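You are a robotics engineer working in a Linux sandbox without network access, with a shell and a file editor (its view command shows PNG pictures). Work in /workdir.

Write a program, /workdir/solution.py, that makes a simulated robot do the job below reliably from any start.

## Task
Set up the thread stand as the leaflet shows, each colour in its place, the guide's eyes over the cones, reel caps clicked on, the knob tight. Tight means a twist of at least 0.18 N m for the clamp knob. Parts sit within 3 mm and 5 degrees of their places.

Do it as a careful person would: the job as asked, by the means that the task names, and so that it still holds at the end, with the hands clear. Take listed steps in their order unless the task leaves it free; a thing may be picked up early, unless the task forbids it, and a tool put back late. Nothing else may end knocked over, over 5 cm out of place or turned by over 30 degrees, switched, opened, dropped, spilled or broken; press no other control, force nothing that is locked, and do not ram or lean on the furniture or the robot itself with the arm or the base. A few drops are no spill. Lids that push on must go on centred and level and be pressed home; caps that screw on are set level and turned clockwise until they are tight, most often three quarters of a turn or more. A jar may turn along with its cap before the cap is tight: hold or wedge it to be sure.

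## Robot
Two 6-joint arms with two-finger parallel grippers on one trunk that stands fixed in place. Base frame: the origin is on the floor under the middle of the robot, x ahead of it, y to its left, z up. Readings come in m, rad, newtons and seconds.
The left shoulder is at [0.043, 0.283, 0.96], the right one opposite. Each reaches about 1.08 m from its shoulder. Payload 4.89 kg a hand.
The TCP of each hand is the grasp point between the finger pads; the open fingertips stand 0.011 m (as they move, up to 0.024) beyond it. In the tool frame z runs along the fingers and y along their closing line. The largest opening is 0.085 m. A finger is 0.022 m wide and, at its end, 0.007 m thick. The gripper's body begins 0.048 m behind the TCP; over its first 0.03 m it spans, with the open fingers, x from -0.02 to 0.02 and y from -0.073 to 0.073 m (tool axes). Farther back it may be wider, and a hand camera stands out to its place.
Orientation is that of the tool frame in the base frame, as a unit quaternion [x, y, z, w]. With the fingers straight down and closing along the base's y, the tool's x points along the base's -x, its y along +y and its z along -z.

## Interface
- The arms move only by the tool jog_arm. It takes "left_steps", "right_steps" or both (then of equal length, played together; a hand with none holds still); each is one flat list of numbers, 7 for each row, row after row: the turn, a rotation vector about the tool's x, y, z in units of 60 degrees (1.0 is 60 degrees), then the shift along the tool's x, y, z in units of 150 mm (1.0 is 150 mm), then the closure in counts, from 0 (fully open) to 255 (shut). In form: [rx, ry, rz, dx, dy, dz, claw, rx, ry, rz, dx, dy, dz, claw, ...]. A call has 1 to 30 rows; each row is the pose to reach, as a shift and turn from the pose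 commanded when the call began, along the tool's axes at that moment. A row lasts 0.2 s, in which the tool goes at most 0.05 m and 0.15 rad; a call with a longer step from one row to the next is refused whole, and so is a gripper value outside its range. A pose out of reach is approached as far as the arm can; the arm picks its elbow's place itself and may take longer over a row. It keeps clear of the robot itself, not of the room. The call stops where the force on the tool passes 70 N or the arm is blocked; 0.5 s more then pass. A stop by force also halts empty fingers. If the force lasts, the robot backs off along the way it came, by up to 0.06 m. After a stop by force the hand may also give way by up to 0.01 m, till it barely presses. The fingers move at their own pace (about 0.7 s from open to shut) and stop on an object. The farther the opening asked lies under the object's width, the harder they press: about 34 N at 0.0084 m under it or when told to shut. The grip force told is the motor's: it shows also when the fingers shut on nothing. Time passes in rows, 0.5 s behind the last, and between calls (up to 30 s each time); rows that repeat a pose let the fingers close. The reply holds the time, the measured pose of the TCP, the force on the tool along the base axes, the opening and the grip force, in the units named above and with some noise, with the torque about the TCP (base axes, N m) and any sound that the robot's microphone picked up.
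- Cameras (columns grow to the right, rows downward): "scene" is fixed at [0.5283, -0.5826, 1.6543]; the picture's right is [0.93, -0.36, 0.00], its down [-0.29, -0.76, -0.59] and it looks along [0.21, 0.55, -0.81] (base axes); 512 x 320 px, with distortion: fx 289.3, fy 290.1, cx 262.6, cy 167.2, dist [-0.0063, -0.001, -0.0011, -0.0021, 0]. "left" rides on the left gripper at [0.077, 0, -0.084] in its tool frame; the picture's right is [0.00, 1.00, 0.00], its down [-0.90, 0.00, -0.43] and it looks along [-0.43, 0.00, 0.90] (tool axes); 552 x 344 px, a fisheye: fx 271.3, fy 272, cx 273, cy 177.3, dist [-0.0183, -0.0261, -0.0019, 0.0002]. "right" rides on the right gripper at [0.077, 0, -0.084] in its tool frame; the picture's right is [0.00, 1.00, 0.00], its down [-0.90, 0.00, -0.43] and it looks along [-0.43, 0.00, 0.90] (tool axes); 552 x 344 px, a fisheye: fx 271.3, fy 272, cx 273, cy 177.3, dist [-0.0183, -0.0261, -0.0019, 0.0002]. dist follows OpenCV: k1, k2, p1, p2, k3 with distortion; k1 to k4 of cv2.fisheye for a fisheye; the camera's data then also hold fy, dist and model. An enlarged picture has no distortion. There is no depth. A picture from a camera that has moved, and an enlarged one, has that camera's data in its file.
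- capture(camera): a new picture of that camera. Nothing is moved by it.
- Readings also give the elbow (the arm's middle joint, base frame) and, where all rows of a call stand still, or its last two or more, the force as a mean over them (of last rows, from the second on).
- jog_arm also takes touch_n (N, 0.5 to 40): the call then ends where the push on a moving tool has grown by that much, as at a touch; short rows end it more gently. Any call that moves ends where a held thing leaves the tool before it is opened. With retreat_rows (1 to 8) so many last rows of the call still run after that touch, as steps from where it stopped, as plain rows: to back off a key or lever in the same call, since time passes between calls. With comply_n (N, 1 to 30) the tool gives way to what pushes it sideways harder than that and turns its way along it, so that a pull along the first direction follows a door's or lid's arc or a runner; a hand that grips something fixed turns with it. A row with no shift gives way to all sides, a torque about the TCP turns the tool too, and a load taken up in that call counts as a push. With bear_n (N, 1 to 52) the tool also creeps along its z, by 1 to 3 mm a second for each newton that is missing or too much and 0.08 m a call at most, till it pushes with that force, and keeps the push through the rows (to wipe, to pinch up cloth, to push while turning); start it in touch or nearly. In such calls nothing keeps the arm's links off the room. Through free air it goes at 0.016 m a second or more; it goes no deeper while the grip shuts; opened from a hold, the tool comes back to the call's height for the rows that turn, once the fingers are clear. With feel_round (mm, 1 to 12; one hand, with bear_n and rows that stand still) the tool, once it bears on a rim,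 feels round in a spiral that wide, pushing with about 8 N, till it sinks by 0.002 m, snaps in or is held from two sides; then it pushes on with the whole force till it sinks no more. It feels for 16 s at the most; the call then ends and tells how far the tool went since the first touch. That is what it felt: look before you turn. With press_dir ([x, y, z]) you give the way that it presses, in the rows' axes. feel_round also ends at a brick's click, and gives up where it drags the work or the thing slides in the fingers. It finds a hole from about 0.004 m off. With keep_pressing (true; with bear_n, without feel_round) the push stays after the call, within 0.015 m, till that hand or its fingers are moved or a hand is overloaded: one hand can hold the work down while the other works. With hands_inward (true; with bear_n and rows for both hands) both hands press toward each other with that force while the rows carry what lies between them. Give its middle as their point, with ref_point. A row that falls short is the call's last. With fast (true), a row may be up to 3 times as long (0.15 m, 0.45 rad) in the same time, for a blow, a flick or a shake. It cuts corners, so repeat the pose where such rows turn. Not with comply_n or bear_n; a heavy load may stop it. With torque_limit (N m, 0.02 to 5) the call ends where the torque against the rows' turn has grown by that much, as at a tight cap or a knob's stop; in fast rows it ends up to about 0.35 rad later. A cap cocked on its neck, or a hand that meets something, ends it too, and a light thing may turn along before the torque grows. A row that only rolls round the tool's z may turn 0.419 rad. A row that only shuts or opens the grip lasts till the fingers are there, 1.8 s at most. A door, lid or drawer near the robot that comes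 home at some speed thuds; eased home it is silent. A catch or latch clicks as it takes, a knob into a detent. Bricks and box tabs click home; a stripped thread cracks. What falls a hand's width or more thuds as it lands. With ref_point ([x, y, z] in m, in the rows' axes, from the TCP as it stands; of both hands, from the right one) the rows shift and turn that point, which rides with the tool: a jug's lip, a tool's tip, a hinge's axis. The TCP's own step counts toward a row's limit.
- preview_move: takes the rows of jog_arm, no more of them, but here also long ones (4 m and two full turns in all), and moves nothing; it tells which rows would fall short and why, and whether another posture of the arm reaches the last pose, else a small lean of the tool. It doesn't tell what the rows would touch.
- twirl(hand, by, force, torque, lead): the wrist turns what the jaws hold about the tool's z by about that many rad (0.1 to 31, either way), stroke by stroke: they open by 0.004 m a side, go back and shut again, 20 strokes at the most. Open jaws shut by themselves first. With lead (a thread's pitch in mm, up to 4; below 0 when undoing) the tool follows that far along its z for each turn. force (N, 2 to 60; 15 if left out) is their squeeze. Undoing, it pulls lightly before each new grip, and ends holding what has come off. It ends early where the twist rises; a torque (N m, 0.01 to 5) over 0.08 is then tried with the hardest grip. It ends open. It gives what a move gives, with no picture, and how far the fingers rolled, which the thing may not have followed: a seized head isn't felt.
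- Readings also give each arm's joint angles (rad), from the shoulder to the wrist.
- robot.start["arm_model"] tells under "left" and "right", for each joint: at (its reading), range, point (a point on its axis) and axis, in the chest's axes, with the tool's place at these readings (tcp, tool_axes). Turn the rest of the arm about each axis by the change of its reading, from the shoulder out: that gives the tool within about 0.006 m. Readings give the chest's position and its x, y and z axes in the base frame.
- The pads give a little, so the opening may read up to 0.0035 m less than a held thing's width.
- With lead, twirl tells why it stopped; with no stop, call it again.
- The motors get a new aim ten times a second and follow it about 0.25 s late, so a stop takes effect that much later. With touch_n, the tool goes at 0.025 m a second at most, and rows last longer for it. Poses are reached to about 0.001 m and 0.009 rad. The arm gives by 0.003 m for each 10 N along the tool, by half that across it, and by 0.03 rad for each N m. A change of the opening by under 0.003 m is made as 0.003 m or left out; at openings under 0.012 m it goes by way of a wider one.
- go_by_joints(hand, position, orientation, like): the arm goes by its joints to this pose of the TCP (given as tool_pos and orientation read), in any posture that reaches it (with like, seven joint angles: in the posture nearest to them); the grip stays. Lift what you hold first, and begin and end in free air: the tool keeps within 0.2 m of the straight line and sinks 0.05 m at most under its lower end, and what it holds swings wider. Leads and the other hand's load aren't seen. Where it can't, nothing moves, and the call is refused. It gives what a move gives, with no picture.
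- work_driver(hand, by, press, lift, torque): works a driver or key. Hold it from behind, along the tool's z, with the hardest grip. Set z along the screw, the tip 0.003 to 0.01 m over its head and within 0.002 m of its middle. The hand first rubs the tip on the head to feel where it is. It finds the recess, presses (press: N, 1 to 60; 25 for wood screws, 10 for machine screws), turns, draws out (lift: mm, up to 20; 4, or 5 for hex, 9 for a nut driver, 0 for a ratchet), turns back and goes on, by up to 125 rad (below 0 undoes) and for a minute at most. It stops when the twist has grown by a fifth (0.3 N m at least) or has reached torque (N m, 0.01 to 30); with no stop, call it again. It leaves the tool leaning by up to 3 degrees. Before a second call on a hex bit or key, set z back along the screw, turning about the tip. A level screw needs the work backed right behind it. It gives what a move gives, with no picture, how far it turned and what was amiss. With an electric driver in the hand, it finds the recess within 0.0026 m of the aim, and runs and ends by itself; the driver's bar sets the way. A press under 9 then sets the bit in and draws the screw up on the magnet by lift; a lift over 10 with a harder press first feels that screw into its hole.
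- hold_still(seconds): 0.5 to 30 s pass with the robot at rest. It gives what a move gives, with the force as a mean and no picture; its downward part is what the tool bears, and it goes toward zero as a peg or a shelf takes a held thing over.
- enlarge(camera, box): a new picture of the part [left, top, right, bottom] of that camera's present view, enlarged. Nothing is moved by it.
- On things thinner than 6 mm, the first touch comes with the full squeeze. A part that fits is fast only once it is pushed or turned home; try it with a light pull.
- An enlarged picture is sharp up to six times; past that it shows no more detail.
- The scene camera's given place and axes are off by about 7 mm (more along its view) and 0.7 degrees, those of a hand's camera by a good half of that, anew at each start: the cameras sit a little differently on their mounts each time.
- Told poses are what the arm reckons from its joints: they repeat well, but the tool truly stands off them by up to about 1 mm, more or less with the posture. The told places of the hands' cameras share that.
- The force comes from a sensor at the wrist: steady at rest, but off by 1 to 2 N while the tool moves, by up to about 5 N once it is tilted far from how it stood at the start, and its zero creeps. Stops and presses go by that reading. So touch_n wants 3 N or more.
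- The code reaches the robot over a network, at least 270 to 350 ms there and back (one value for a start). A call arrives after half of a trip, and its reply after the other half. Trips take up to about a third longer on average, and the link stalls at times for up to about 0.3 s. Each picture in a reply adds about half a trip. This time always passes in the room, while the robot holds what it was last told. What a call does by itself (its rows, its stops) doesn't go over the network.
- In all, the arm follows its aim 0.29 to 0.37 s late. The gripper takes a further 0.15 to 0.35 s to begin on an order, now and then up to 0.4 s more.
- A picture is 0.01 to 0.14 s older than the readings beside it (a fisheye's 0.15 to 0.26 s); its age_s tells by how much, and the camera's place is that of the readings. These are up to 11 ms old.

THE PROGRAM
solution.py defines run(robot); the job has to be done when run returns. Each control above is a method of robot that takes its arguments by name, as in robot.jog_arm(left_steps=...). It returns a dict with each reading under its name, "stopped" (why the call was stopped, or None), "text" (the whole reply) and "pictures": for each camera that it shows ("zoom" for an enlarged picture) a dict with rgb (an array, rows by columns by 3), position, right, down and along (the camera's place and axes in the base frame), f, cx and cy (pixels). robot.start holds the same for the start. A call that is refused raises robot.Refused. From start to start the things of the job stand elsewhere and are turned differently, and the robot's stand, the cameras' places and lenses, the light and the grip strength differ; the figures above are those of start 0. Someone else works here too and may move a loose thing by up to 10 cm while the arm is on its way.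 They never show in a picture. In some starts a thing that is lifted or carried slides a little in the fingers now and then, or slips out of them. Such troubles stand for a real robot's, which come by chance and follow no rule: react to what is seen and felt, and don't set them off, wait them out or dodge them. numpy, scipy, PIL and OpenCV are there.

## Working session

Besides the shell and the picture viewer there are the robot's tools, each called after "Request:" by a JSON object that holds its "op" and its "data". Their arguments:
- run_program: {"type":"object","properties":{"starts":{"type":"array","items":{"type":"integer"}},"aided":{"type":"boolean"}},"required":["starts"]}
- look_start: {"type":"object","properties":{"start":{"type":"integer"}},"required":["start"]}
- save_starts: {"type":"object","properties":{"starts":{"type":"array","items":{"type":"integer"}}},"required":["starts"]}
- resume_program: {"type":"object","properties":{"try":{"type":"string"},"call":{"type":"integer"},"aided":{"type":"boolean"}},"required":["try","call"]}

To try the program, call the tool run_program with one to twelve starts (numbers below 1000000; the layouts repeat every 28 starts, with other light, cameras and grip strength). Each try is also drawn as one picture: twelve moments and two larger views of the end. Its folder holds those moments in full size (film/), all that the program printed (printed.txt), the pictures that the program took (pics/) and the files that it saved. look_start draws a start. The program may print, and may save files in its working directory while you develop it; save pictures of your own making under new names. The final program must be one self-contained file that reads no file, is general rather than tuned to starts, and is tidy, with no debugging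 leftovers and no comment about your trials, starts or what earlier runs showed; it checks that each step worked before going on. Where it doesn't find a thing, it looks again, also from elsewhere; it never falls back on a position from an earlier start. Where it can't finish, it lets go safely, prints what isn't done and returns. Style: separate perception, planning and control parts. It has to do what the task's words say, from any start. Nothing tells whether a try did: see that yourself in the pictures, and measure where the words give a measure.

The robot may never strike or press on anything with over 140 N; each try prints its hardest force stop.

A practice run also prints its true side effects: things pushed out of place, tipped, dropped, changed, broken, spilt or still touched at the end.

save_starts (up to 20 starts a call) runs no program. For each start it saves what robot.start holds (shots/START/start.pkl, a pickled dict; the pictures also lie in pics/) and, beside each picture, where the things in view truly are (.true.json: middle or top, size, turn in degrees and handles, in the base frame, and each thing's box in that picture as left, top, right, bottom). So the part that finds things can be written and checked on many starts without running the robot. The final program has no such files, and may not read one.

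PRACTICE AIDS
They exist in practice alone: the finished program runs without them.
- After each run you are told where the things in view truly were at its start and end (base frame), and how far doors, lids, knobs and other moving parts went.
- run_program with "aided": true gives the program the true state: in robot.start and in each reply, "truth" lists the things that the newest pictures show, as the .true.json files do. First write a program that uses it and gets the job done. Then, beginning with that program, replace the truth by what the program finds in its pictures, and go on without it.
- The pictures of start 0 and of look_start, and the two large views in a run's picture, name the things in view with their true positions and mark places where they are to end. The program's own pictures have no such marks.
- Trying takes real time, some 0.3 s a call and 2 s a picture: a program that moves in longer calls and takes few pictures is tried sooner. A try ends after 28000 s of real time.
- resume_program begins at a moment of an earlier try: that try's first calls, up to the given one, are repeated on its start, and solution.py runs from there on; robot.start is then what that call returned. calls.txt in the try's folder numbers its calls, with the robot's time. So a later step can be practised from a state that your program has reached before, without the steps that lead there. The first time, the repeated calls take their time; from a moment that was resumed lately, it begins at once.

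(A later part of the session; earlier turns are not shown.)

```bash
cd /workdir; sed -n 1,400p dev/c_planning.py
```

```text
# ======================================================================================
# Planning
# ======================================================================================

ARM_AXIS, SHOULDER_HEIGHT = np.array([0.06, 0.42]), 0.96
UPPER_ARM, FOREARM, WRIST_ASIDE, WRIST_LINK, TOOL_LENGTH = 0.425, 0.392, 0.134, 0.1, 0.242
ROLL_LIMIT = 2.95
WIDE_SPARE, NARROW_SPARE = 0.016, 0.008  # how much wider than a part the fingers open
LIFT, HOVER = 0.04, 0.016  # how far a part is lifted at first, and how far over its host it is looked at


class Posture:
    """The arm's shape for a tool pose: the reach that it has to spare, its wrist's roll, its links."""

    def __init__(self, hand, tool):
        side, along = SIDE[hand], tool.R[:, 2]
        shoulder = np.array([ARM_AXIS[0], side * ARM_AXIS[1], SHOULDER_HEIGHT])
        wrist = tool.p - TOOL_LENGTH * along
        x, y, _ = wrist - shoulder
        self.heading = np.arctan2(y, x) + side * np.arcsin(WRIST_ASIDE / max(np.hypot(x, y), 0.2))
        outward, aside = yaw_turn(self.heading).T[:2]
        link = unit(np.cross(along, aside))
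        joint = wrist - WRIST_LINK * link
        out, high = (joint - shoulder) @ outward, joint[2] - shoulder[2]
        span = np.hypot(out, high)
        self.spare = min(UPPER_ARM + FOREARM - span, span - 0.22)
        self.roll = np.arctan2(tool.R[:, 0] @ np.cross(along, link), -tool.R[:, 0] @ link)
        cosine = (span ** 2 + UPPER_ARM ** 2 - FOREARM ** 2) / (2 * span * UPPER_ARM)
        rise = np.arctan2(high, out) + np.arccos(np.clip(cosine, -1, 1))
        elbow = shoulder + UPPER_ARM * (np.cos(rise) * outward + np.sin(rise) * UP)
        forearm_end = joint + side * WRIST_ASIDE * aside
        self.links = [(tool.p - 0.14 * along, wrist - 0.015 * along, 0.042), (wrist, joint - 0.015 * link, 0.047),
                      (joint, forearm_end + side * 0.01 * aside, 0.055), (forearm_end, elbow, 0.052)]

    def holds(self, spare):
        return self.spare >= spare and abs(self.roll) <= ROLL_LIMIT


class Body:
    """The hand at one opening, with what it holds (a thing whose pose is in the tool frame)."""

    def __init__(self, hand, opening, held=None):
        bricks = finger_bricks(opening) + HAND_BODY
        self.hand, self.held = hand, held
        self.centres = np.array([brick.centre for brick in bricks])
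        self.halves = np.array([brick.half for brick in bricks])
        self.corners = np.vstack([brick.corners() for brick in bricks])

    def room(self, tool, points, posture=None):
        """The gap between the hand, the arm and the load on one side and points on the other."""
        local = tool.local(points)
        gaps = [0.05]
        near = local[(np.abs(local - [0.02, 0, -0.05]) < 0.125).all(axis=1)]
        if len(near):
            gaps.append(box_distance(np.abs(near[:, None] - self.centres) - self.halves).min())
        for start, end, radius in (posture or Posture(self.hand, tool)).links:
            low = min(start[2], end[2]) - radius
            gaps.append(low - TABLE_HEIGHT)
            high = points[points[:, 2] > low - 0.05]
            if len(high):
                share = np.clip((high - start) @ (end - start) / ((end - start) ** 2).sum(), 0, 1)
                gaps.append(np.linalg.norm(high - start - share[:, None] * (end - start), axis=1).min() - radius)
        if self.held and len(points):
            gaps.append(self.held.distance(local).min())
        return min(gaps)

    def depth(self, tool):
        """How far the lowest point of the hand or its load hangs under the TCP."""
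        points = np.vstack([self.corners, self.held.skin()]) if self.held else self.corners
        return -(points @ tool.R[2]).min()


def skin_of(things):
    return np.vstack([np.zeros((0, 3))] + [thing.skin() for thing in things])


def skin_and_shade(things):
    """The skin, and the space under what hangs high: the hand cannot come straight down there."""
    points = skin_of(things)
    high = skin_of(thing for thing in things if thing.pose.p[2] > TABLE_HEIGHT + 0.15)[::3]
    return np.vstack([points] + [high - depth * UP for depth in np.arange(0.025, 0.19, 0.025)])


@dataclass(frozen=True)
class Grip:
    """Where a part is held. The tool's axis crosses the part's at `crossing`; the tips stay over `floor`."""
    width: float
    floor: float
    crossing: float
    azimuths: tuple = None
    offset: float = 0.0
    cost: float = 0.0
    spare: float = WIDE_SPARE

    @property
    def point(self):
        return np.array([self.offset, 0, self.crossing])

    @property
    def to_take(self):
        return self.width + self.spare

    @property
    def to_leave(self):
        return self.width + NARROW_SPARE

    def narrowed(self):
        """The same grip for a crowded place."""
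        return replace(self, spare=NARROW_SPARE, cost=self.cost + 5)

    def tool(self, azimuth, lean):
        """The tool's pose in the part's frame."""
        axes = tool_axes(azimuth, lean)
        beyond = (self.crossing - self.floor - PAD_HALF_WIDTH * abs(np.sin(lean))) / np.cos(lean)
        return Pose(self.point + (beyond - fingertip(self.width)) * axes[:, 2], axes)


ACROSS_Y, ACROSS_X = (0, np.pi), (np.pi / 2, -np.pi / 2)
GRIPS = {
    "mast": [Grip(0.010, 0.148, 0.168, ACROSS_Y), Grip(0.016, 0.148, 0.168, ACROSS_X, cost=0.3)],
    "holder": [Grip(0.022, 0.0365, 0.047)],
    **{f"{colour} cone": [Grip(0.024, 0.098, 0.109)] for colour in CONE_COLOURS},
    **{f"{colour} reel": [Grip(0.030, 0.035, 0.048)] for colour in REEL_COLOURS},
    "cap": [Grip(0.015, 0.0037, 0.014)],
    "cushion": [Grip(0.040, 0.010, 0.021)],
    "guide": [Grip(0.018, 0.002, 0.013, ACROSS_Y, offset, cost=(offset / 0.03) ** 2)
              for offset in (0.018, -0.018, 0.04, -0.04, 0.065, -0.065)],
    "knob": [Grip(0.028, 0.010, 0.021)],
}
KNOB_GRIP = Grip(0.028, 0.012, 0.023)  # while it is screwed down, from its seat
PERIODS = {"mast": np.pi, "guide": 2 * np.pi}  # the turn after which a part that is not round is the same again
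# How far under its host's top a part has to get to be on it; a cap is pressed on from the top.
BITES = {"cushion": 0.0035, "knob": 0.002, "cap": -0.004}
AZIMUTHS = np.arange(0, 360, 10) * DEG
LEANS = sorted(np.arange(-55, 56, 5) * DEG, key=abs)


@dataclass
class Station:
    """A way to stand at a part: the tool's pose in the part's frame and what it costs."""
    cost: float
    tool: Pose


def station(body, part, tool_in_part, rise, points, to_beat=np.inf):
    """Judges one tool pose at a part, from which the hand must be able to go up by `rise`."""
    tool = part.pose * tool_in_part
    low, high = Posture(body.hand, tool), Posture(body.hand, tool.raised(rise))
    spare = min(low.spare, high.spare)
    if not (low.holds(0.012) and high.holds(0.012)):
        return None
    cost = (max(0.04 - spare, 0) / 0.02) ** 2 + 0.1 * (low.roll / np.pi) ** 2 + 4 * max(abs(low.roll) - 2.7, 0)
    if cost >= to_beat:
        return None
    lowest = tool.p[2] - body.depth(tool)
    room = body.room(tool, points[points[:, 2] > lowest - 0.001], low)
    if room < 0.002 or body.room(tool, part.skin(), low) < 0.0003 or lowest < TABLE_HEIGHT:
        return None
    cost += (max(0.018 - room, 0) / 0.007) ** 2
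    return Station(cost, tool_in_part) if cost < to_beat else None


def best_station(body, part, tools, rise, points):
    best = None
    for tool in tools:
        best = station(body, part, tool, rise, points, best.cost if best else np.inf) or best
    return best


def foot_sight(tool_in_part):
    """The angle, from the fingers' way toward the camera's side, at which the camera sees the part's foot."""
    x, _, z = tool_in_part.inverse().p - CAMERA_PLACE
    return np.arctan2(x, z)


@dataclass(eq=False)
class Place:
    """Where a part goes: its foot's pose on a host (None: the table), and how far over that it meets the host."""
    kind: str
    host: str
    seat: Pose
    rise: float = 0.0

    def pose(self, things):
        hosts = [thing for thing in things if thing.kind == self.host]
        return hosts[0].pose * self.seat if hosts else self.seat

    @property
    def hover(self):
        """How high over its seat a part arrives; the mast can sink far in the fingers on its way."""
        return self.rise + HOVER + 0.02 * (self.kind == "mast")


def assembly_places(cones, reels):
    """The leaflet's steps in their order."""
    def on_base(kind, at, seat, entry):
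        return Place(kind, "base", Pose([*at, seat]), entry - seat)

    return ([on_base("mast", SOCKET, PLATE_TOP, SOCKET_TOP)]
            + [on_base("holder", pin, PLATE_TOP, CONE_PIN_TOP) for pin in CONE_PINS]
            + [on_base(f"{colour} cone", pin, PLATE_TOP + HOLDER_FLANGE, CONE_PIN_TOP)
               for colour, pin in zip(cones, CONE_PINS)]
            + [on_base(f"{colour} reel", pin, PLATE_TOP, REEL_PIN_TOP) for colour, pin in zip(reels, REEL_PINS)]
            + [on_base("cap", pin, PLATE_TOP + REEL_TOP, REEL_PIN_TOP) for pin in REEL_PINS]
            + [on_base("cushion", RING, PLATE_TOP, RING_TOP),
               Place("guide", "mast", Pose(MAST_SHOULDER * UP), MAST_LENGTH - MAST_SHOULDER),
               Place("knob", "guide", Pose(GUIDE_TOP * UP), MAST_LENGTH - MAST_SHOULDER - GUIDE_TOP)])


@dataclass
class Plan:
    """How a part is taken and set down; it is let go `drop` over its place and slides down the rest."""
    cost: float
    part: Thing
    place: Place
    hand: str
    grip: Grip
    take: Pose
    put: Pose
    drop: float

    @property
    def turning(self):
        """Whether a toppled part is only turned over on the table."""
        return self.part.toppled and not self.place.host


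def cheapest(plans):
    return min(filter(None, plans), key=lambda plan: plan.cost, default=None)


def ways_round(kind, tool_in_part):
    """The tool poses, in the part's frame, that hold it alike."""
    yaws = np.arange(0, 6, PERIODS[kind]) if kind in PERIODS else AZIMUTHS
    return [Pose(R=yaw_turn(yaw)) * tool_in_part for yaw in yaws]


def plan_put(hand, grip, tool_in_part, place, drop, things, points):
    """The best way round in which to set down a part that is held so."""
    goal = Thing(place.kind, place.pose(things).raised(drop))
    return best_station(Body(hand, grip.to_leave), goal, ways_round(place.kind, tool_in_part),
                        place.rise - drop + HOVER, points)


def plan_transfer(part, place, things, drop=0.0):
    """The cheapest way to bring a part to a place in one grip."""
    points = skin_and_shade([thing for thing in things if thing is not part])
    best = None
    for crowded, lean, grip, hand in itertools.product((False, True), LEANS, GRIPS[part.kind], HANDS):
        grip = grip.narrowed() if crowded else grip
        cost = grip.cost + (lean / (28 * DEG)) ** 2 + drop / 0.0075
        if (best and cost >= best.cost) or foot_sight(grip.tool(0, lean)) > 7 * DEG:
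            continue
        for azimuth in grip.azimuths or (0,):
            tool = grip.tool(azimuth, lean)
            put = plan_put(hand, grip, tool, place, drop, things, points)
            take = put and best_station(Body(hand, grip.to_take), part,
                                        [tool] if grip.azimuths else ways_round(part.kind, tool), LIFT, points)
            if take:
                best = cheapest([best, Plan(cost + take.cost + put.cost, part, place, hand, grip,
                                            take.tool, put.tool, drop)])
    return best


def free_spots(part, things, top, count=4):
    """Places on the table, near the part and within reach of both arms, with room for the hand round them."""
    free = cv2.erode(top, np.ones((21, 21) if part.toppled else (3, 3)))
    points = skin_of(thing for thing in things if thing is not part)
    cells = np.clip(np.round((points[:, :2] - GRID[0, 0]) / CELL).astype(int), 0, np.array(top.shape) - 1)
    free[cells[:, 0], cells[:, 1]] = 0
    radius = BOUNDS[part.kind].half[:2 + part.toppled].max()
    room = CELL * cv2.distanceTransform(np.uint8(free), cv2.DIST_L2, 5) - radius
    reach = np.hypot(GRID[..., 0] - ARM_AXIS[0], np.abs(GRID[..., 1]) + ARM_AXIS[1])
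    cost = (20 * np.maximum(0.06 - room, 0) + 10 * np.maximum(reach - 0.82, 0)
            + np.linalg.norm(GRID - part.pose.p[:2], axis=-1) + np.where(room < 0.02, np.inf, 0))
    for _ in range(count):
        cell = np.unravel_index(cost.argmin(), cost.shape)
        if not np.isfinite(cost[cell]):
            return
        for yaw in np.arange(4 if part.kind == "guide" else 1) * np.pi / 2:
            yield Place(part.kind, None, Pose([*GRID[cell], TABLE_HEIGHT], yaw_turn(yaw)))
        cost[np.linalg.norm(GRID - GRID[cell], axis=-1) < 0.09] = np.inf


# How a toppled part is held, and the tilt (degrees) from which it settles upright when it is let go.
RIGHTING = {"mast": (Grip(0.016, 0, 0.125), 0), "holder": (Grip(0.0225, 0, 0.046), 36),
            "cushion": (Grip(0.040, 0, 0.012), 20), "cap": (Grip(0.028, 0, 0.0015), 40),
            "knob": (Grip(0.028, 0, 0.018), 4),
            **{f"{colour} cone": (Grip(0.050, 0, 0.06), 6) for colour in CONE_COLOURS},
            **{f"{colour} reel": (Grip(0.028, 0, 0.0275), 6) for colour in REEL_COLOURS}}


# Further grips for a part that lies awkwardly: across it at other places, and from end to end.
OTHER_GRIPS = {"holder": [Grip(0.056, 0, 0.002)],
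               **{f"{colour} cone": [Grip(0.055, 0, 0.03), Grip(0.045, 0, 0.08)] for colour in CONE_COLOURS},
               **{f"{colour} reel": [Grip(0.03, 0, 0.008), Grip(0.03, 0, 0.047)] for colour in REEL_COLOURS}}
LENGTHS = {"holder": 0.05, "cushion": 0.037, "knob": 0.024, **{f"{colour} reel": 0.055 for colour in REEL_COLOURS}}


def lean_cost(tool):
    return ((np.pi - tool.tilt) / (35 * DEG)) ** 2


def toppled_grips(part, heading, awkward):
    """Grips for a toppled part whose top has that heading, each with the line along which the fingers close."""
    grips = [RIGHTING[part.kind][0]] + OTHER_GRIPS.get(part.kind, []) * awkward
    if part.kind == "mast":
        width = 0.010 if abs(part.pose.R[2, 0]) > 0.7 else 0.016
        grips = [Grip(width, 0, grips[0].crossing + shift, cost=abs(shift) / 0.03)
                 for shift in (0, 0.035, -0.035, -0.07, -0.1)[:5 if awkward else 2]]
    cants = (0, -15, 15, -30, 30) if awkward else (0,)
    holds = [(replace(grip, cost=grip.cost + abs(cant) / 7), (yaw_turn(heading) @ turn([cant * DEG, 0, 0]))[:, 1])
             for grip, cant in itertools.product(grips, cants)]
    if awkward and part.kind in LENGTHS and part.pose.R[2, 2] > -0.5:
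        holds.append((Grip(LENGTHS[part.kind], 0, LENGTHS[part.kind] / 2, cost=2), part.pose.R[:, 2]))
    return holds + [(grip.narrowed(), closing) for grip, closing in holds if awkward]


def toppled_grasps(part, points, awkward):
    """Ways to take a toppled part, cheapest first: plans that lack their end, and the heading of the part's top."""
    axis, floor = part.pose.R[:, 2], part.skin()[:, 2].min() + 0.0012
    headings = AZIMUTHS[::3] if axis[2] < -0.95 else [np.arctan2(axis[1], axis[0])]
    holds = [(heading, *hold) for heading in headings for hold in toppled_grips(part, heading, awkward)]
    grasps = []
    for (heading, grip, closing), hand, side in itertools.product(holds, HANDS, (1, -1)):
        body, point, tip = Body(hand, grip.to_take), part.pose.apply(grip.point), fingertip(grip.width)
        level = unit(np.cross(side * closing, -UP))
        for lean in LEANS:
            axes = np.column_stack([level, side * closing, np.cross(level, side * closing)]) @ turn([0, lean, 0])
            depth = max(body.depth(Pose(R=axes)), Body(hand, grip.width).depth(Pose(R=axes)))
            deepest = tip - (point[2] - depth - floor) / axes[2, 2]
            for beyond in {min(deepest, past) for past in (0.009, 0.003, -0.001)[:2 + awkward] if deepest > -0.004}:
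                tool = Pose(point + (beyond - tip) * axes[:, 2], axes)
                take = station(body, part, part.pose.inverse() * tool, LIFT / (1 + awkward), points)
                if take:
                    cost = grip.cost + take.cost + lean_cost(tool) + (0.009 - beyond) / 0.008
                    grasps.append((Plan(cost, part, None, hand, grip, take.tool, take.tool, 0.0), heading))
    return sorted(grasps, key=lambda pair: pair[0].cost)[:60 if awkward else None]


def plan_turning(grasps, goals, points):
    """The cheapest way to leave a toppled part at one of the goals: (spot, heading, tilt, cost)."""
    best = None
    for grasp, heading in grasps:
        part, body = grasp.part, Body(grasp.hand, grasp.grip.to_leave)
        headed = yaw_turn(-heading) @ part.pose.R
        upright = turn([0, -np.arctan2(headed[0, 2], headed[2, 2]), 0]) @ headed
        for tilt in {goal[2] for goal in goals}:
            lying = resting(part.kind, turn([0, tilt, 0]) @ upright, BOUNDS[part.kind].centre, np.zeros(2), 0.0)
            tool = lying * grasp.take
            drop = max(body.depth(tool) - tool.p[2] + 0.001, 0)
            own_cost = grasp.cost + lean_cost(tool) + (drop / 0.004) ** 2
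            for spot, yaw, _, extra in (goal for goal in goals if goal[2] == tilt):
                cost = own_cost + extra
                if drop > 0.01 or tool.R[2, 2] > -0.5 or (best and cost >= best.cost):
                    continue
                seat = Pose(spot, yaw_turn(yaw)) * lying.raised(drop)
                put = station(body, Thing(part.kind, seat), grasp.take, LIFT, points)
                if put:
                    best = cheapest([best, replace(grasp, cost=cost + put.cost, place=Place(part.kind, None, seat))])
    return best


def plan_righting(grasps, place, spots, things):
    """The cheapest way to stand a toppled part up in one grip: the mast in its socket, others on a spot."""
    points = skin_and_shade(things)
    if place.kind != "mast":
        tilts = np.linspace(0, RIGHTING[place.kind][1], 3) * DEG
        return plan_turning(grasps, [(spot, yaw, tilt, 0.7 * (tilt / tilts[-1]) ** 2)
                                     for spot in spots for yaw in AZIMUTHS[::2] for tilt in tilts], points)
    plans = []
    for grasp, _ in grasps:
        square = np.abs(grasp.take.R[:, 1]).max() > 0.99
        steep = grasp.take.R[2, 2] < -0.55 and foot_sight(grasp.take) < 7 * DEG
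        put = square and steep and plan_put(grasp.hand, grasp.grip, grasp.take, place, 0.0, things, points)
        if put:
            plans.append(replace(grasp, cost=grasp.cost + put.cost + lean_cost(put.tool), place=place, put=put.tool))
    return cheapest(plans)


def plan_recovery(part, place, things, top, awkward=False):
    """The next move for a toppled part: standing it up, or else laying it where that can be done."""
    others = [thing for thing in things if thing is not part]
    points, tilt = skin_and_shade(others), RESTING_TILTS[part.kind][0] * DEG
    spots = [spot.seat.p for spot in free_spots(part, things, top)]
    grasps = toppled_grasps(part, points, awkward)
    best = plan_righting(grasps, place, spots, others)
    if best and best.cost < 10:
        return best
    for spot, yaw in itertools.product(spots[:3], AZIMUTHS[::4]):
        first = plan_turning(grasps, [(spot, yaw, tilt, 0.0), (spot, yaw, max(tilt, 100 * DEG), 1.0)], points)
        if first and not (best and 0.5 * first.cost + 6 >= best.cost):
            laid = Thing(part.kind, first.place.seat)
            onward = plan_righting(toppled_grasps(laid, points, False), place, [spot], others)
            best = cheapest([best, onward and replace(first, cost=0.5 * first.cost + onward.cost + 2)])
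    return best if best or awkward else plan_recovery(part, place, things, top, awkward=True)
```

```bash
cd /workdir; sed -n 400,600p dev/c_planning.py; cat dev/d_control.py
```

```text
def plan_fitting(parts, place, things, top):
    """The cheapest way to bring one of the upright parts to its place: at once, or else to a better spot first."""
    drops = (0, 0.02) if place.kind.endswith(("reel", "holder")) else (0,)

    def direct(part, others):
        return cheapest(plan_transfer(part, place, others, drop) for drop in drops)

    best = cheapest(direct(part, things) for part in parts)
    if place.kind == "mast" or (best and best.cost < 5):
        return best
    for part in parts:
        for spot in free_spots(part, things, top):
            onward = direct(Thing(part.kind, spot.seat), [thing for thing in things if thing is not part])
            first = onward and plan_transfer(part, spot, things)
            if first:
                best = cheapest([best, replace(first, cost=0.5 * first.cost + onward.cost + 2)])
    return best


def plan_clearing(parts, loose, things, top):
    """A way to put aside the loose part that stands nearest to one of the parts, and so may be in the way."""
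    gaps = [(min(other.distance(part.skin()).min() for part in parts), other) for other in loose
            if other not in parts and other.kind in GRIPS and other.kind != "mast" and not other.toppled]
    for gap, other in sorted(gaps, key=lambda pair: pair[0]):
        for spot in free_spots(other, things, top) if gap < 0.045 else ():
            plan = plan_transfer(other, spot, things)
            if plan:
                return plan
    return None


def plan_step(place, loose, things, top):
    """The next move toward getting one of the loose parts to the place."""
    parts = [part for part in loose if part.kind == place.kind]
    for part in parts:
        recovery = part.toppled and plan_recovery(part, place, things, top)
        if recovery:
            return recovery
    return parts and (plan_fitting([part for part in parts if not part.toppled], place, things, top)
                      or plan_clearing(parts, loose, things, top))


def replan_put(plan, held, place, things, top):
    """A new way to set down a part that is in the fingers already: at its place, or else on the table."""
    tool_in_part, points = held.pose.inverse(), skin_and_shade(things)
    goals = [(place, 0.0), (place, plan.drop)] if place and place.kind == held.kind else []
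    if held.kind != "mast" or not goals:
        goals += [(spot, 0.0) for spot in free_spots(plan.part, things, top)]
    for goal, drop in goals:
        put = plan_put(plan.hand, plan.grip, tool_in_part, goal, drop, things, points)
        if put:
            return replace(plan, place=goal, put=put.tool, drop=drop)
    raise Setback(f"there is no way to set the {held.kind} down")


@dataclass
class Strokes:
    """How the knob is screwed down: from this tool pose (in the knob's frame), clockwise by `sweep`."""
    cost: float
    hand: str
    tool: Pose
    sweep: float


def plan_strokes(knob, things):
    """The hand and the lean with which the knob can be turned far in each stroke."""
    points = skin_of(thing for thing in things if thing.kind not in ("knob", "mast"))
    knob, grip, options = Thing("knob", Pose(knob.pose.p)), KNOB_GRIP, []
    for hand, lean in itertools.product(HANDS, np.arange(0, 46, 5) * DEG):
        body = Body(hand, grip.to_take)
        stations = [station(body, knob, grip.tool(azimuth, lean), LIFT, points) for azimuth in AZIMUTHS]
        for first, steps in itertools.product(range(len(stations)), range(4, 16)):
            swept = [stations[first - i] for i in range(steps + 1)]
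            if all(swept):
                sweep = steps * AZIMUTHS[1]
                cost = max(s.cost for s in swept) + (lean / (35 * DEG)) ** 2 + np.pi / sweep
                options.append(Strokes(cost, hand, swept[0].tool, sweep))
    return cheapest(options)


def glide(start, goal, pace=0.045, spin=None):
    """Poses along a straight way, a row apart. The tool turns about the vertical by `spin` in all."""
    if spin is None:
        spin = wrap(azimuth_of(goal) - azimuth_of(start))
    rest = turn_vector(yaw_turn(-spin) @ goal.R @ start.R.T)
    angle = np.hypot(spin, np.linalg.norm(rest)) if abs(rest[2]) < 0.02 else abs(spin) + np.linalg.norm(rest)
    count = int(np.ceil(max(np.linalg.norm(goal.p - start.p) / pace, angle / 0.135, 1e-6)))
    return [Pose(start.p + share * (goal.p - start.p), yaw_turn(share * spin) @ turn(share * rest) @ start.R)
            for share in np.arange(1, count + 1) / count]


def within_reach(hand, tool, spare=0.008):
    """The pose, drawn back toward the shoulder as far as the arm needs."""
    inward = unit(np.array([ARM_AXIS[0], SIDE[hand] * ARM_AXIS[1], tool.p[2]]) - tool.p)
    for _ in range(6):
        missing = spare - Posture(hand, tool).spare
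        if missing <= 0:
            break
        tool = tool.shifted((missing + 0.001) * inward)
    return tool


def route_margin(body, start, poses, points):
    """By how much a way keeps the gap that it should: a small one straight over its ends, else a wide one."""
    ends = [(end, min(0.5 * body.room(end, points), 0.004)) for end in (start, poses[-1])]
    margin, last, roll = np.inf, start, Posture(body.hand, start).roll
    for pose in poses:
        for tool in glide(last, pose, 0.016):
            posture = Posture(body.hand, tool)
            if posture.spare < 0.002 or abs(posture.roll) > ROLL_LIMIT + 0.07 or abs(posture.roll - roll) > 1:
                return -np.inf
            wanted = min([0.022] + [gap + 0.5 * np.linalg.norm((tool.p - end.p)[:2])
                                    + 0.1 * np.linalg.norm(tool.R - end.R) for end, gap in ends])
            margin, roll = min(margin, body.room(tool, points, posture) - wanted), posture.roll
        last = pose
    return margin


def plan_route(body, start, goal, things, headroom):
    """A way up, across and down again; across, nothing hangs lower than `headroom` over the table."""
    points = skin_of(things)
    lowest = TABLE_HEIGHT + headroom + max(body.depth(start), body.depth(goal))
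    short = wrap(azimuth_of(goal) - azimuth_of(start))
    best = (-0.012, None)
    for extra in (0, 0.03, 0.06, 0.1, 0.14, 0.19):
        over_start, over_goal = (end.raised(max(lowest + extra - end.p[2], 0)) for end in (start, goal))
        for spin in (short, short - np.copysign(2 * np.pi, short)):
            legs = (glide(start, over_start, 0.03) + [over_start] + glide(over_start, over_goal, 0.042, spin)
                    + [over_goal] + glide(over_goal, goal, 0.03))
            poses = [within_reach(body.hand, pose) for pose in legs]
            margin = route_margin(body, start, poses, points)
            if margin >= 0:
                return poses
            if margin > best[0]:
                best = (margin, poses)
    if best[1] is None:
        raise Setback("there is no free way for the hand")
    return best[1]


def viewpoint(target, distance, azimuth, lean):
    """The tool pose from which the camera has `target` in the middle of what the hand leaves free."""
    axes = tool_axes(azimuth, lean)
    sight = np.array([-np.sin(16 * DEG), 0, np.cos(16 * DEG)])
    return Pose(target - axes @ (CAMERA_PLACE + distance * sight), axes)


def vantage_points(hand, target, things):
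    """Two tool poses, well apart, from which the camera has a close and free view of `target`."""
    body, points, options = Body(hand, WIDEST), skin_and_shade(things), []
    for distance, lean, azimuth in itertools.product((0.25, 0.31, 0.39), np.array([10, -5, 25]) * DEG, AZIMUTHS[::2]):
        tool = viewpoint(target, distance, azimuth, lean)
        posture, sight = Posture(hand, tool), unit(tool.apply(CAMERA_PLACE) - target)
        if posture.holds(0.02) and body.room(tool, points, posture) > 0.03:
            ray = target + np.arange(0.02, distance, 0.006)[:, None] * sight
            gap = min(thing.distance(ray).min() for thing in things)
            cost = distance / 0.08 + abs(lean - 10 * DEG) + 0.2 * abs(posture.roll) + max(0.02 - gap, 0) / 0.005
            options.append((cost, sight, tool))
    chosen = []
    for _, sight, tool in sorted(options, key=lambda option: option[0]):
        if all(sight @ other < np.cos(27 * DEG) for other, _ in chosen):
            chosen.append((sight, tool))
    return [tool for _, tool in chosen[:2]]


def descent(top, bottom, marks):
    """Heights, a row apart, that pass the marks slowly."""
    heights = [top]
    while heights[-1] > bottom:
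        near = min(abs(heights[-1] - mark) for mark in marks) < 0.008
        heights.append(max(heights[-1] - (0.0016 if near else 0.005), bottom))
    return heights[1:]


def search_pattern(azimuth):
    """Level shifts: none, then two rings. Those along the camera's view, where a picture tells least, come first."""
    shifts = [np.zeros(3)]
    for radius, count in ((0.0012, 6), (0.0023, 12)):
        angles = sorted(np.arange(count) * 360 / count - 180, key=lambda angle: min(angle % 180, -angle % 180))
        shifts += [radius * yaw_turn(azimuth + angle * DEG)[:, 0] for angle in angles]
    return shifts


# ======================================================================================
# Control
# ======================================================================================

WIDE, MEDIUM = (103, 0, 443, 340), (143, 0, 403, 260)  # parts of a hand camera's picture


class Arm:
    """One arm with its gripper and camera. Rows count from the commanded pose, so that is kept track of."""

    def __init__(self, robot, hand):
        self.robot, self.hand = robot, hand
        self.reply = robot.start
        self.aim = self.tool
        self.claw = 0
        self.mount = np.zeros(6)
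        self.held = None

    def reading(self, name):
        return np.array(self.reply[f"{self.hand}_{name}"], float)

    @property
    def tool(self):
        return Pose(self.reading("tool_pos"), Rotation.from_quat(self.reading("orientation")).as_matrix())

    @property
    def opening(self):
        return float(self.reading("opening"))

    @property
    def load(self):
        """The held thing where it is now."""
        return Thing(self.held.kind, self.tool * self.held.pose)

    @property
    def body(self):
        return Body(self.hand, max(self.opening, WIDEST * (1 - self.claw / 255)), self.held)

    def set_opening(self, opening):
        """Takes effect with the next rows."""
        self.claw = float(np.clip(255 * (1 - opening / WIDEST), 0, 255))

    def rows(self, poses):
        steps = []
        for pose in poses:
            step = self.aim.inverse() * pose
            steps += [*turn_vector(step.R) / (60 * DEG), *step.p / 0.15, self.claw]
        return {f"{self.hand}_steps": [float(value) for value in steps]}

    def take_reply(self, reply, asked, free):
        """Notes a reply. In free air the aim is drawn toward the measured pose, so that it cannot drift."""
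        self.reply = reply
        error = asked.inverse() * self.tool
        astray = np.linalg.norm(error.p) > 0.002 or np.linalg.norm(turn_vector(error.R)) > 0.015
        share = 1.0 if reply["stopped"] or (free and astray) else 0.15 * free
        self.aim = asked * Pose(share * error.p, turn(share * turn_vector(error.R)))

    def follow(self, poses, free=True, **options):
        """Goes through the poses, a row each; tells why the arm stopped, if it did."""
        rows, last = [], self.aim
        for pose in poses:
            rows += glide(last, pose, 0.049)
            last = pose
        while rows:
            turned = [np.linalg.norm(turn_vector(self.aim.R.T @ row.R)) > 2.9 for row in rows[:28]]
            count = turned.index(True) if any(turned) else len(turned)
            part, rows = rows[:count], rows[count:]
            self.take_reply(self.robot.jog_arm(**self.rows(part), **options), part[-1], free)
            note("  jog", self.hand, len(part), {k: v for k, v in options.items() if k != "press_dir"}, (self.reply["stopped"] or "")[:110], "t", self.reply.get("t"), "p", self.tool.p, "off", 1000 * (self.tool.p - part[-1].p), "F", self.reading("contact_force"), "M", self.reading("moment"), "open %.4f" % self.opening, [l for l in self.reply["text"].splitlines() if l.startswith("heard")])  # DEV
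            if self.reply["stopped"]:
                return self.reply["stopped"]
        return None

    def move(self, poses):
        """Goes along a way through free air and comes to rest."""
        stopped = self.follow(poses + poses[-1:])
        if stopped:
            raise Setback(f"the {self.hand} arm was stopped: {stopped}")

    def grip(self, opening):
        """Opens or shuts the fingers where the hand stands."""
        self.set_opening(opening)
        self.follow([self.aim], free=False)

    def feel_along(self, poses, force):
        """Goes along a straight way till something is touched; tells whether it was."""
        start, way = self.aim, poses[-1].p - self.aim.p
        if not self.follow(poses, free=False, touch_n=force):
            return False
        if "measured" not in self.reply["stopped"]:
            self.aim = Pose(start.p + way * (way @ (self.tool.p - start.p)) / (way @ way), self.aim.R)
        return True

    def approach(self, goal):
        """Goes straight to the goal, where nothing should be in the way."""
        if self.feel_along(glide(self.aim, goal, 0.005), 4.5):
            raise Setback(f"the {self.hand} hand touched something on its way")

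    def bear_down(self, force, spiral):
        """Pushes down with that force and feels round for the way in."""
        down = [float(value) for value in self.aim.R.T @ -UP]
        self.follow([self.aim] * 4, free=False, bear_n=force, feel_round=spiral, press_dir=down)
        self.aim = self.tool

    def swing(self, axis, angle, pace, **options):
        """Turns the hand about an upright axis; tells why it stopped, if it did."""
        count = int(np.ceil(abs(angle) / pace))
        rows = [self.aim.nudged([0, 0, 0, 0, 0, angle * (i + 1) / count], Pose(axis)) for i in range(count)]
        return self.follow(rows, free=False, **options)

    def twist(self, axis):
        """The torque on the tool about an upright axis."""
        return self.reading("moment")[2] + np.cross(self.tool.p - axis, self.reading("contact_force"))[2]

    def wrench(self, axis, angle, torque):
        """Shuts the fingers and turns by `angle` at most, in steps; tells whether `torque` was met at rest."""
        self.follow([self.aim] * 3, free=False)
        unloaded, way, left = self.twist(axis), np.sign(angle), abs(angle)
        self.grip(0)
        while True:
            met = way * (unloaded - self.twist(axis))
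            note("wrench left %.1f met %.3f az %.1f" % (left / DEG, met, azimuth_of(self.tool) / DEG))  # DEV
            if met >= torque or left <= 0:
                return met >= torque
            step = min((2.0 if met < 0.04 else 0.8) * DEG, left)
            self.follow([self.aim.nudged([0, 0, 0, 0, 0, way * step], Pose(axis))] * 3, free=False)
            left -= step

    def rise(self, height, pace=0.015):
        self.move([within_reach(self.hand, pose) for pose in glide(self.aim, self.aim.raised(height), pace)])

    def heard(self, sound):
        return any(sound in line for line in self.reply["text"].splitlines() if line.startswith("heard"))

    def look(self, box=WIDE, past_load=False):
        picture = self.robot.enlarge(camera=self.hand, box=list(box))["pictures"]["zoom"]
        view = View(picture, self.tool, self.opening, self.mount, self.held if past_load else None)
        keep_view(self, view)  # DEV
        return view
```

```bash
cd /workdir; sed -n 1,330p dev/e_job.py
```

```text
# ======================================================================================
# The job
# ======================================================================================

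OVER_PARTS, OVER_MAST = 0.135, 0.25  # heights over the table that clear the loose parts, and the mast
ATTEMPTS, MOST_MOVES = 7, 6
SEATED = 0.003  # a part that stops no higher than this over its seat is home
TIGHT = 0.28  # N m
MOST_TURNS = 11
# Sets of views of the table: the camera's place (y toward the hand's own side), azimuth and lean in degrees.
LOOKOUTS = [[((0.56, 0.14, 1.25), 0, 14), ((0.56, 0.42, 1.25), 0, 14)],
            [((0.72, 0.52, 1.22), -65, 4), ((0.66, 0.08, 1.22), 35, 0)],
            [((0.68, 0.32, 1.20), -20, 20), ((0.50, 0.25, 1.20), 10, -5)]]


class Job:
    """What is known of the table, and the steps that change it."""

    def __init__(self, robot):
        self.arms = {hand: Arm(robot, hand) for hand in HANDS}
        self.busy = None
        self.things, self.mounted = [], []
        self.top = None
        self.plan = None
        self.wary = True
        JOB.append(self)  # DEV

    def one(self, kind):
        return next((thing for thing in self.things if thing.kind == kind), None)

    @property
    def loose(self):
        return [thing for thing in self.things if thing.kind != "base" and thing not in self.mounted]

    @property
    def holding(self):
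        return next((arm for arm in self.arms.values() if arm.held), None)

    # ---- Getting about

    def travel(self, arm, goal, headroom=OVER_MAST):
        arm.move(plan_route(arm.body, arm.aim, goal, self.things, headroom))

    def park(self, arm):
        self.travel(arm, Pose([0.42, SIDE[arm.hand] * 0.5, 1.12], tool_axes(0, 0)))

    def engage(self, hand):
        """Gives that arm, after the other one has got out of its way."""
        if self.busy not in (None, hand):
            self.park(self.arms[self.busy])
        self.busy = hand
        return self.arms[hand]

    # ---- Looking

    def overview(self, lookouts):
        views = []
        for hand in sorted(HANDS[::-1], key=lambda hand: hand != self.busy):
            arm = self.engage(hand)
            for place, azimuth, lean in lookouts:
                axes = tool_axes(SIDE[hand] * azimuth * DEG, lean * DEG)
                goal = Pose(np.array(place) * [1, SIDE[hand], 1] - axes @ CAMERA_PLACE, axes)
                if arm.held:
                    goal = goal.raised(max(TABLE_HEIGHT + OVER_MAST + arm.body.depth(goal) - goal.p[2], 0))
                else:
                    arm.set_opening(WIDEST)
                self.travel(arm, within_reach(hand, goal))
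                views.append(arm.look(past_load=True))
        return views

    def close_views(self, base):
        views = []
        for hand in sorted(HANDS, key=lambda hand: hand != self.busy):
            arm = self.engage(hand)
            for distance in (0.34, 0.38, 0.42, 0.46):
                goal = within_reach(hand, viewpoint(base.pose.p, distance, -SIDE[hand] * 85 * DEG, 10 * DEG))
                if arm.body.room(goal, skin_of(self.things)) > 0.04:
                    break
            self.travel(arm, goal)
            views.append(arm.look(MEDIUM))
        return views

    def survey(self):
        """Calibrates the cameras on the base, finds the kit and reads the leaflet; gives the places in order."""
        mounts = [arm.mount for arm in self.arms.values()]
        for lookouts in [LOOKOUTS[0]] + LOOKOUTS:
            for mount in mounts:
                mount[:] = 0
            views = self.overview(lookouts)
            self.top = table_top(views)
            base = find_base(views, self.top)
            if not base or calibrate(base, views, mounts) < 0.7:
                continue
            self.things = [base]
            self.take_stock(views)
            support = calibrate(base, views + self.close_views(base), mounts, self.things[1:])
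            say("calibrated %.2f" % support, base.pose.p, "%.1f" % (base.pose.yaw / DEG), mm(mounts[0]), mm(mounts[1]))  # DEV
            if support > 0.78:
                break
        else:
            raise Setback("the base could not be made out")
        for lookouts in LOOKOUTS[1:] + [None]:
            self.take_stock(views)
            leaflet = self.one("leaflet")
            cones = leaflet and read_colours(leaflet, views, CONE_COLOURS, CONE_DRAWINGS)
            reels = leaflet and read_colours(leaflet, views, REEL_COLOURS, REEL_DRAWINGS)
            if cones and reels and not self.missing():
                return assembly_places(cones, reels)
            say("survey again:", self.missing(), cones, reels)  # DEV
            if lookouts:
                views = views[-4:] * bool(self.missing()) + self.overview(lookouts)
        raise Setback(f"not made out: {', '.join(self.missing()) or 'the colours on the leaflet'}")

    def missing(self):
        """The kinds of which fewer are accounted for than the kit has."""
        known = [thing.kind for thing in self.things] + [arm.held.kind for arm in self.arms.values() if arm.held]
        return [kind for kind, count in EXPECTED.items() for _ in range(count - known.count(kind))]

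    def examine(self, kind, trace):
        """Takes a close look at a patch that may be a part of that kind, however it lies; tells whether it is."""
        arm = self.engage("left" if trace.p[1] > 0 else "right")
        arm.set_opening(WIDEST)
        views = []
        for tool in vantage_points(arm.hand, trace.p, self.things):
            self.travel(arm, tool, OVER_PARTS)
            views.append(arm.look())
        fit = locate_fallen(kind, trace, views, self.things)
        thing = Thing(kind, fit.pose)
        say("   examined", kind, "sup %.2f" % fit.support, fit.pose.p, "tilt %.0f" % (fit.pose.tilt / DEG))  # DEV
        if fit.support > 0.58 and not overlaps(thing, self.things):
            self.things.append(thing)
        return thing in self.things

    def take_stock(self, views, closely=False):
        """Keeps the loose things that are still where they were, and looks for the others.

        Parts that may have fallen over are told from afar by their colour alone and then looked at `closely`.
        """
        for thing in self.loose:
            fit = locate_loose(thing, views, self.things)
            if fit.support > least_support(thing.kind):
                thing.pose = fit.pose
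            elif fit.count > 20:
                self.things.remove(thing)
        for kind in dict.fromkeys(self.missing()):
            if kind == "mast" and self.one("block"):
                fit = locate_mast(self.one("block").pose.raised(MAST_IN_BLOCK), views, self.things)
                self.things += [Thing(kind, fit.pose)] * int(fit.support > least_support(kind))
            elif kind != "mast" and not (closely and kind in FALLEN):
                self.things += find(kind, self.missing().count(kind), views, self.things, self.top)
        for kind in [kind for kind in self.missing() if closely and kind in FALLEN]:
            any(self.examine(kind, trace) for trace in traces(kind, views, self.things, self.top)[:3])
        for t in self.things: note("   ", t.kind, t.pose.p, "%.0f" % (t.pose.yaw / DEG))  # DEV

    def look_round(self, wanted):
        """Looks over the table anew, from other places too as long as something is not found."""
        for lookouts in LOOKOUTS:
            views = self.overview(lookouts)
            base = self.one("base")
            fit = locate_loose(base, views, self.things)
            if fit.support < 0.7:
                found = find_base(views, self.top, base, self.mounted)
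                fit = locate_loose(found, views, []) if found else fit
            self.move_base(fit.pose)
            self.take_stock(views, closely=not self.holding)
            say("   looked round: base %.2f" % fit.support, "missing", self.missing())  # DEV
            if fit.support > 0.45 and not set(self.missing()) - {"block", "leaflet"}:
                return
        if wanted in self.missing() and not any(thing.kind == wanted for thing in self.loose):
            raise Failure(f"the {wanted} is not to be found")

    def move_base(self, pose):
        base = self.one("base")
        for thing in self.mounted:
            thing.pose = pose * base.pose.inverse() * thing.pose
        base.pose = pose

    def track(self, kind, view, hiding=()):
        """Brings the pose of a host up to date."""
        host = self.one(kind)
        yaws = np.arange(-7, 8) * DEG if kind == "guide" else (0.0,)
        fit = fit_pose(host, [view], self.things + list(hiding), HOST_SPREADS[kind], 0.005, yaws)
        note("track", kind, show(fit, host.pose))  # DEV
        if fit.count < 20:
            return
        if fit.support < 0.5:
            raise Setback(f"the {kind} is not where it was")
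        if kind == "base":
            self.move_base(fit.pose)
        else:
            host.pose = fit.pose

    def watch(self, view, place, hiding=()):
        """Objects if something has turned up near where the hand is going."""
        area = strangers(view, self.things + list(hiding), place, self.top)
        if area: note("strangers", area * 1e6)  # DEV
        if self.wary and area > 0.0004:
            raise Setback("something has been moved")

    # ---- Taking a part

    def refit(self, part, view):
        fit = locate_loose(part, [view], self.things)
        note("refit", part.kind, show(fit, part.pose))  # DEV
        if part.toppled and fit.count < 60:
            return
        if fit.support < least_support(part.kind) - 0.1 * part.toppled:
            self.things.remove(part)
            raise Setback(f"the {part.kind} is not where it was")
        turned = abs(wrap(fit.pose.yaw - part.pose.yaw)) > 1
        part.pose = fit.pose
        if turned:
            raise Setback(f"the {part.kind} stands the other way round")

    def take(self, plan):
        arm, part = self.engage(plan.hand), plan.part
        arm.set_opening(plan.grip.to_take)
        grasp = part.pose * plan.take
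        lowest = grasp.p[2] - arm.body.depth(grasp)
        over, high = part.skin()[:, 2].max() + 0.02 - lowest, TABLE_HEIGHT + OVER_PARTS - lowest
        self.travel(arm, within_reach(arm.hand, grasp.raised(max(over, high))), OVER_PARTS)
        view = arm.look()
        self.refit(part, view)
        self.watch(view, part.middle)
        if high > over + 0.02:
            arm.move(glide(arm.aim, within_reach(arm.hand, (part.pose * plan.take).raised(over)), 0.02))
            self.refit(part, arm.look(MEDIUM))
        grasp = part.pose * plan.take
        arm.move(glide(arm.aim, within_reach(arm.hand, grasp.raised(over - 0.012))))
        arm.approach(grasp)
        arm.grip(0)
        if not -0.004 < arm.opening - plan.grip.width < 0.003:
            arm.grip(plan.grip.to_take)
            raise Setback(f"the fingers did not close on the {part.kind}")
        in_hand = arm.tool.inverse() * part.pose
        arm.held = Thing(part.kind, in_hand.shifted([0, -in_hand.apply(plan.grip.point)[1], 0]))
        self.things.remove(part)
        self.plan = plan
        seat = plan.place.pose(self.things)
        on_host = np.linalg.norm((part.pose.p - seat.p)[:2]) < 0.01
        arm.rise(max(LIFT * (0.5 + 0.5 * (part.kind == "mast")),
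                     on_host * (seat.p[2] + plan.place.rise + 0.01 - part.pose.p[2])), 0.01)

    # ---- Putting it in its place

    def still_holds(self, arm):
        if arm.held and arm.opening < self.plan.grip.width - 0.005:
            arm.held = None
        return arm.held is not None

    def sight(self, arm, place, height_known=False):
        """Looks at the part in the fingers and at its host; gives the tool's pose that seats the part."""
        if not self.still_holds(arm):
            raise Setback(f"the {place.kind} has slipped from the fingers")
        view = arm.look()
        fit = locate_held(arm.held, view, self.things, height_known)
        note("held", place.kind, show(fit, arm.load.pose), "in tool", mm(view.tool.local(fit.pose.p) - arm.held.pose.p))  # DEV
        if fit.support > 0.45:
            arm.held.pose = view.tool.inverse() * fit.pose
        if place.host:
            self.track(place.host, view, [arm.load])
        seat, yaw = place.pose(self.things).p, arm.load.pose.yaw
        self.watch(view, seat, [arm.load])
        if place.host and place.kind in PERIODS:
            yaw += wrap(self.one("base").pose.yaw - yaw, PERIODS[place.kind])
        return Pose(seat, yaw_turn(yaw)) * arm.held.pose.inverse()

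    def lower(self, arm, goal, top, bottom, marks, force=5.0):
        """Lowers the part from `top` toward `bottom` over its seat till it touches; gives the height reached."""
        arm.feel_along([goal.raised(height) for height in descent(top, bottom, marks)], force)
        return arm.tool.p[2] - goal.p[2]

    def enter(self, arm, place, goal, bottom):
        """Sets the part onto its host, trying beside the aim where it meets the rim; gives the height reached."""
        for tries, shift in enumerate([np.zeros(3)] + search_pattern(azimuth_of(goal))):
            aim, top = goal.shifted(shift), max(place.rise + 0.004, arm.aim.p[2] - goal.p[2])
            arm.move([aim.raised(top)])
            height = self.lower(arm, aim, top, bottom, (place.rise, bottom + 0.006))
            note("enter", tries, mm(shift), "height", mm(height))  # DEV
            if not place.host or height < place.rise - BITES.get(place.kind, 0.006):
                self.tries = tries  # DEV
                return goal, height
            if tries == 0:
                arm.held.pose = arm.tool.inverse() * slide_along_sight(arm.load.pose, arm.tool, place.rise - height)
            arm.rise(0.004 if tries else HOVER)
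            if tries == 0:
                arm.move([arm.aim.shifted(self.sidestep(place))])
                goal = self.sight(arm, place, height_known=True)
        raise Setback(f"the {place.kind} does not go on")

    def sidestep(self, place):
        """The guide would hide the mast, so it is looked at from beside it."""
        return -0.035 * self.one("base").pose.R[:, 1] * (place.host == "mast")

    def press_home(self, arm, place, goal, height):
        """Brings a part that is on its host the rest of the way down."""
        if place.kind == "cap":
            for force in (15, 24, 32):
                arm.bear_down(force, 4)
                if arm.heard("snap"):
                    return
            raise Setback("the cap does not click on")
        for _ in range(3):
            if height < SEATED + self.plan.drop:
                return
            arm.aim = arm.tool
            eased = Pose([*arm.aim.p[:2], goal.p[2]], arm.aim.R)
            height = self.lower(arm, eased, height, self.plan.drop or -0.006, (0,), 8.0)
            note("press", mm(height))  # DEV
        if height > place.rise - 0.015 and place.kind == "mast":
            raise Setback("the mast does not go down")

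    def let_go(self, arm, pose):
        """Leaves the part, which should now be at that pose, and lifts the hand clear of it."""
        part = Thing(arm.held.kind, pose)
        arm.grip(self.plan.grip.to_leave)
        arm.aim, arm.held = arm.tool, None
        self.things.append(part)
        arm.rise(max(part.skin()[:, 2].max() + 0.02 - (arm.aim.p[2] - arm.body.depth(arm.aim)), 0.02))
        return part

    def put(self, arm):
        """Sets the held part down as planned; gives it, and whether it was felt to reach its seat."""
        plan, place = self.plan, self.plan.place
        hover = (place.pose(self.things) * plan.put).raised(place.hover)
        self.travel(arm, hover.shifted(self.sidestep(place)), OVER_PARTS)
        goal = self.sight(arm, place)
        goal, height = self.enter(arm, place, goal, plan.drop or -0.007)
```

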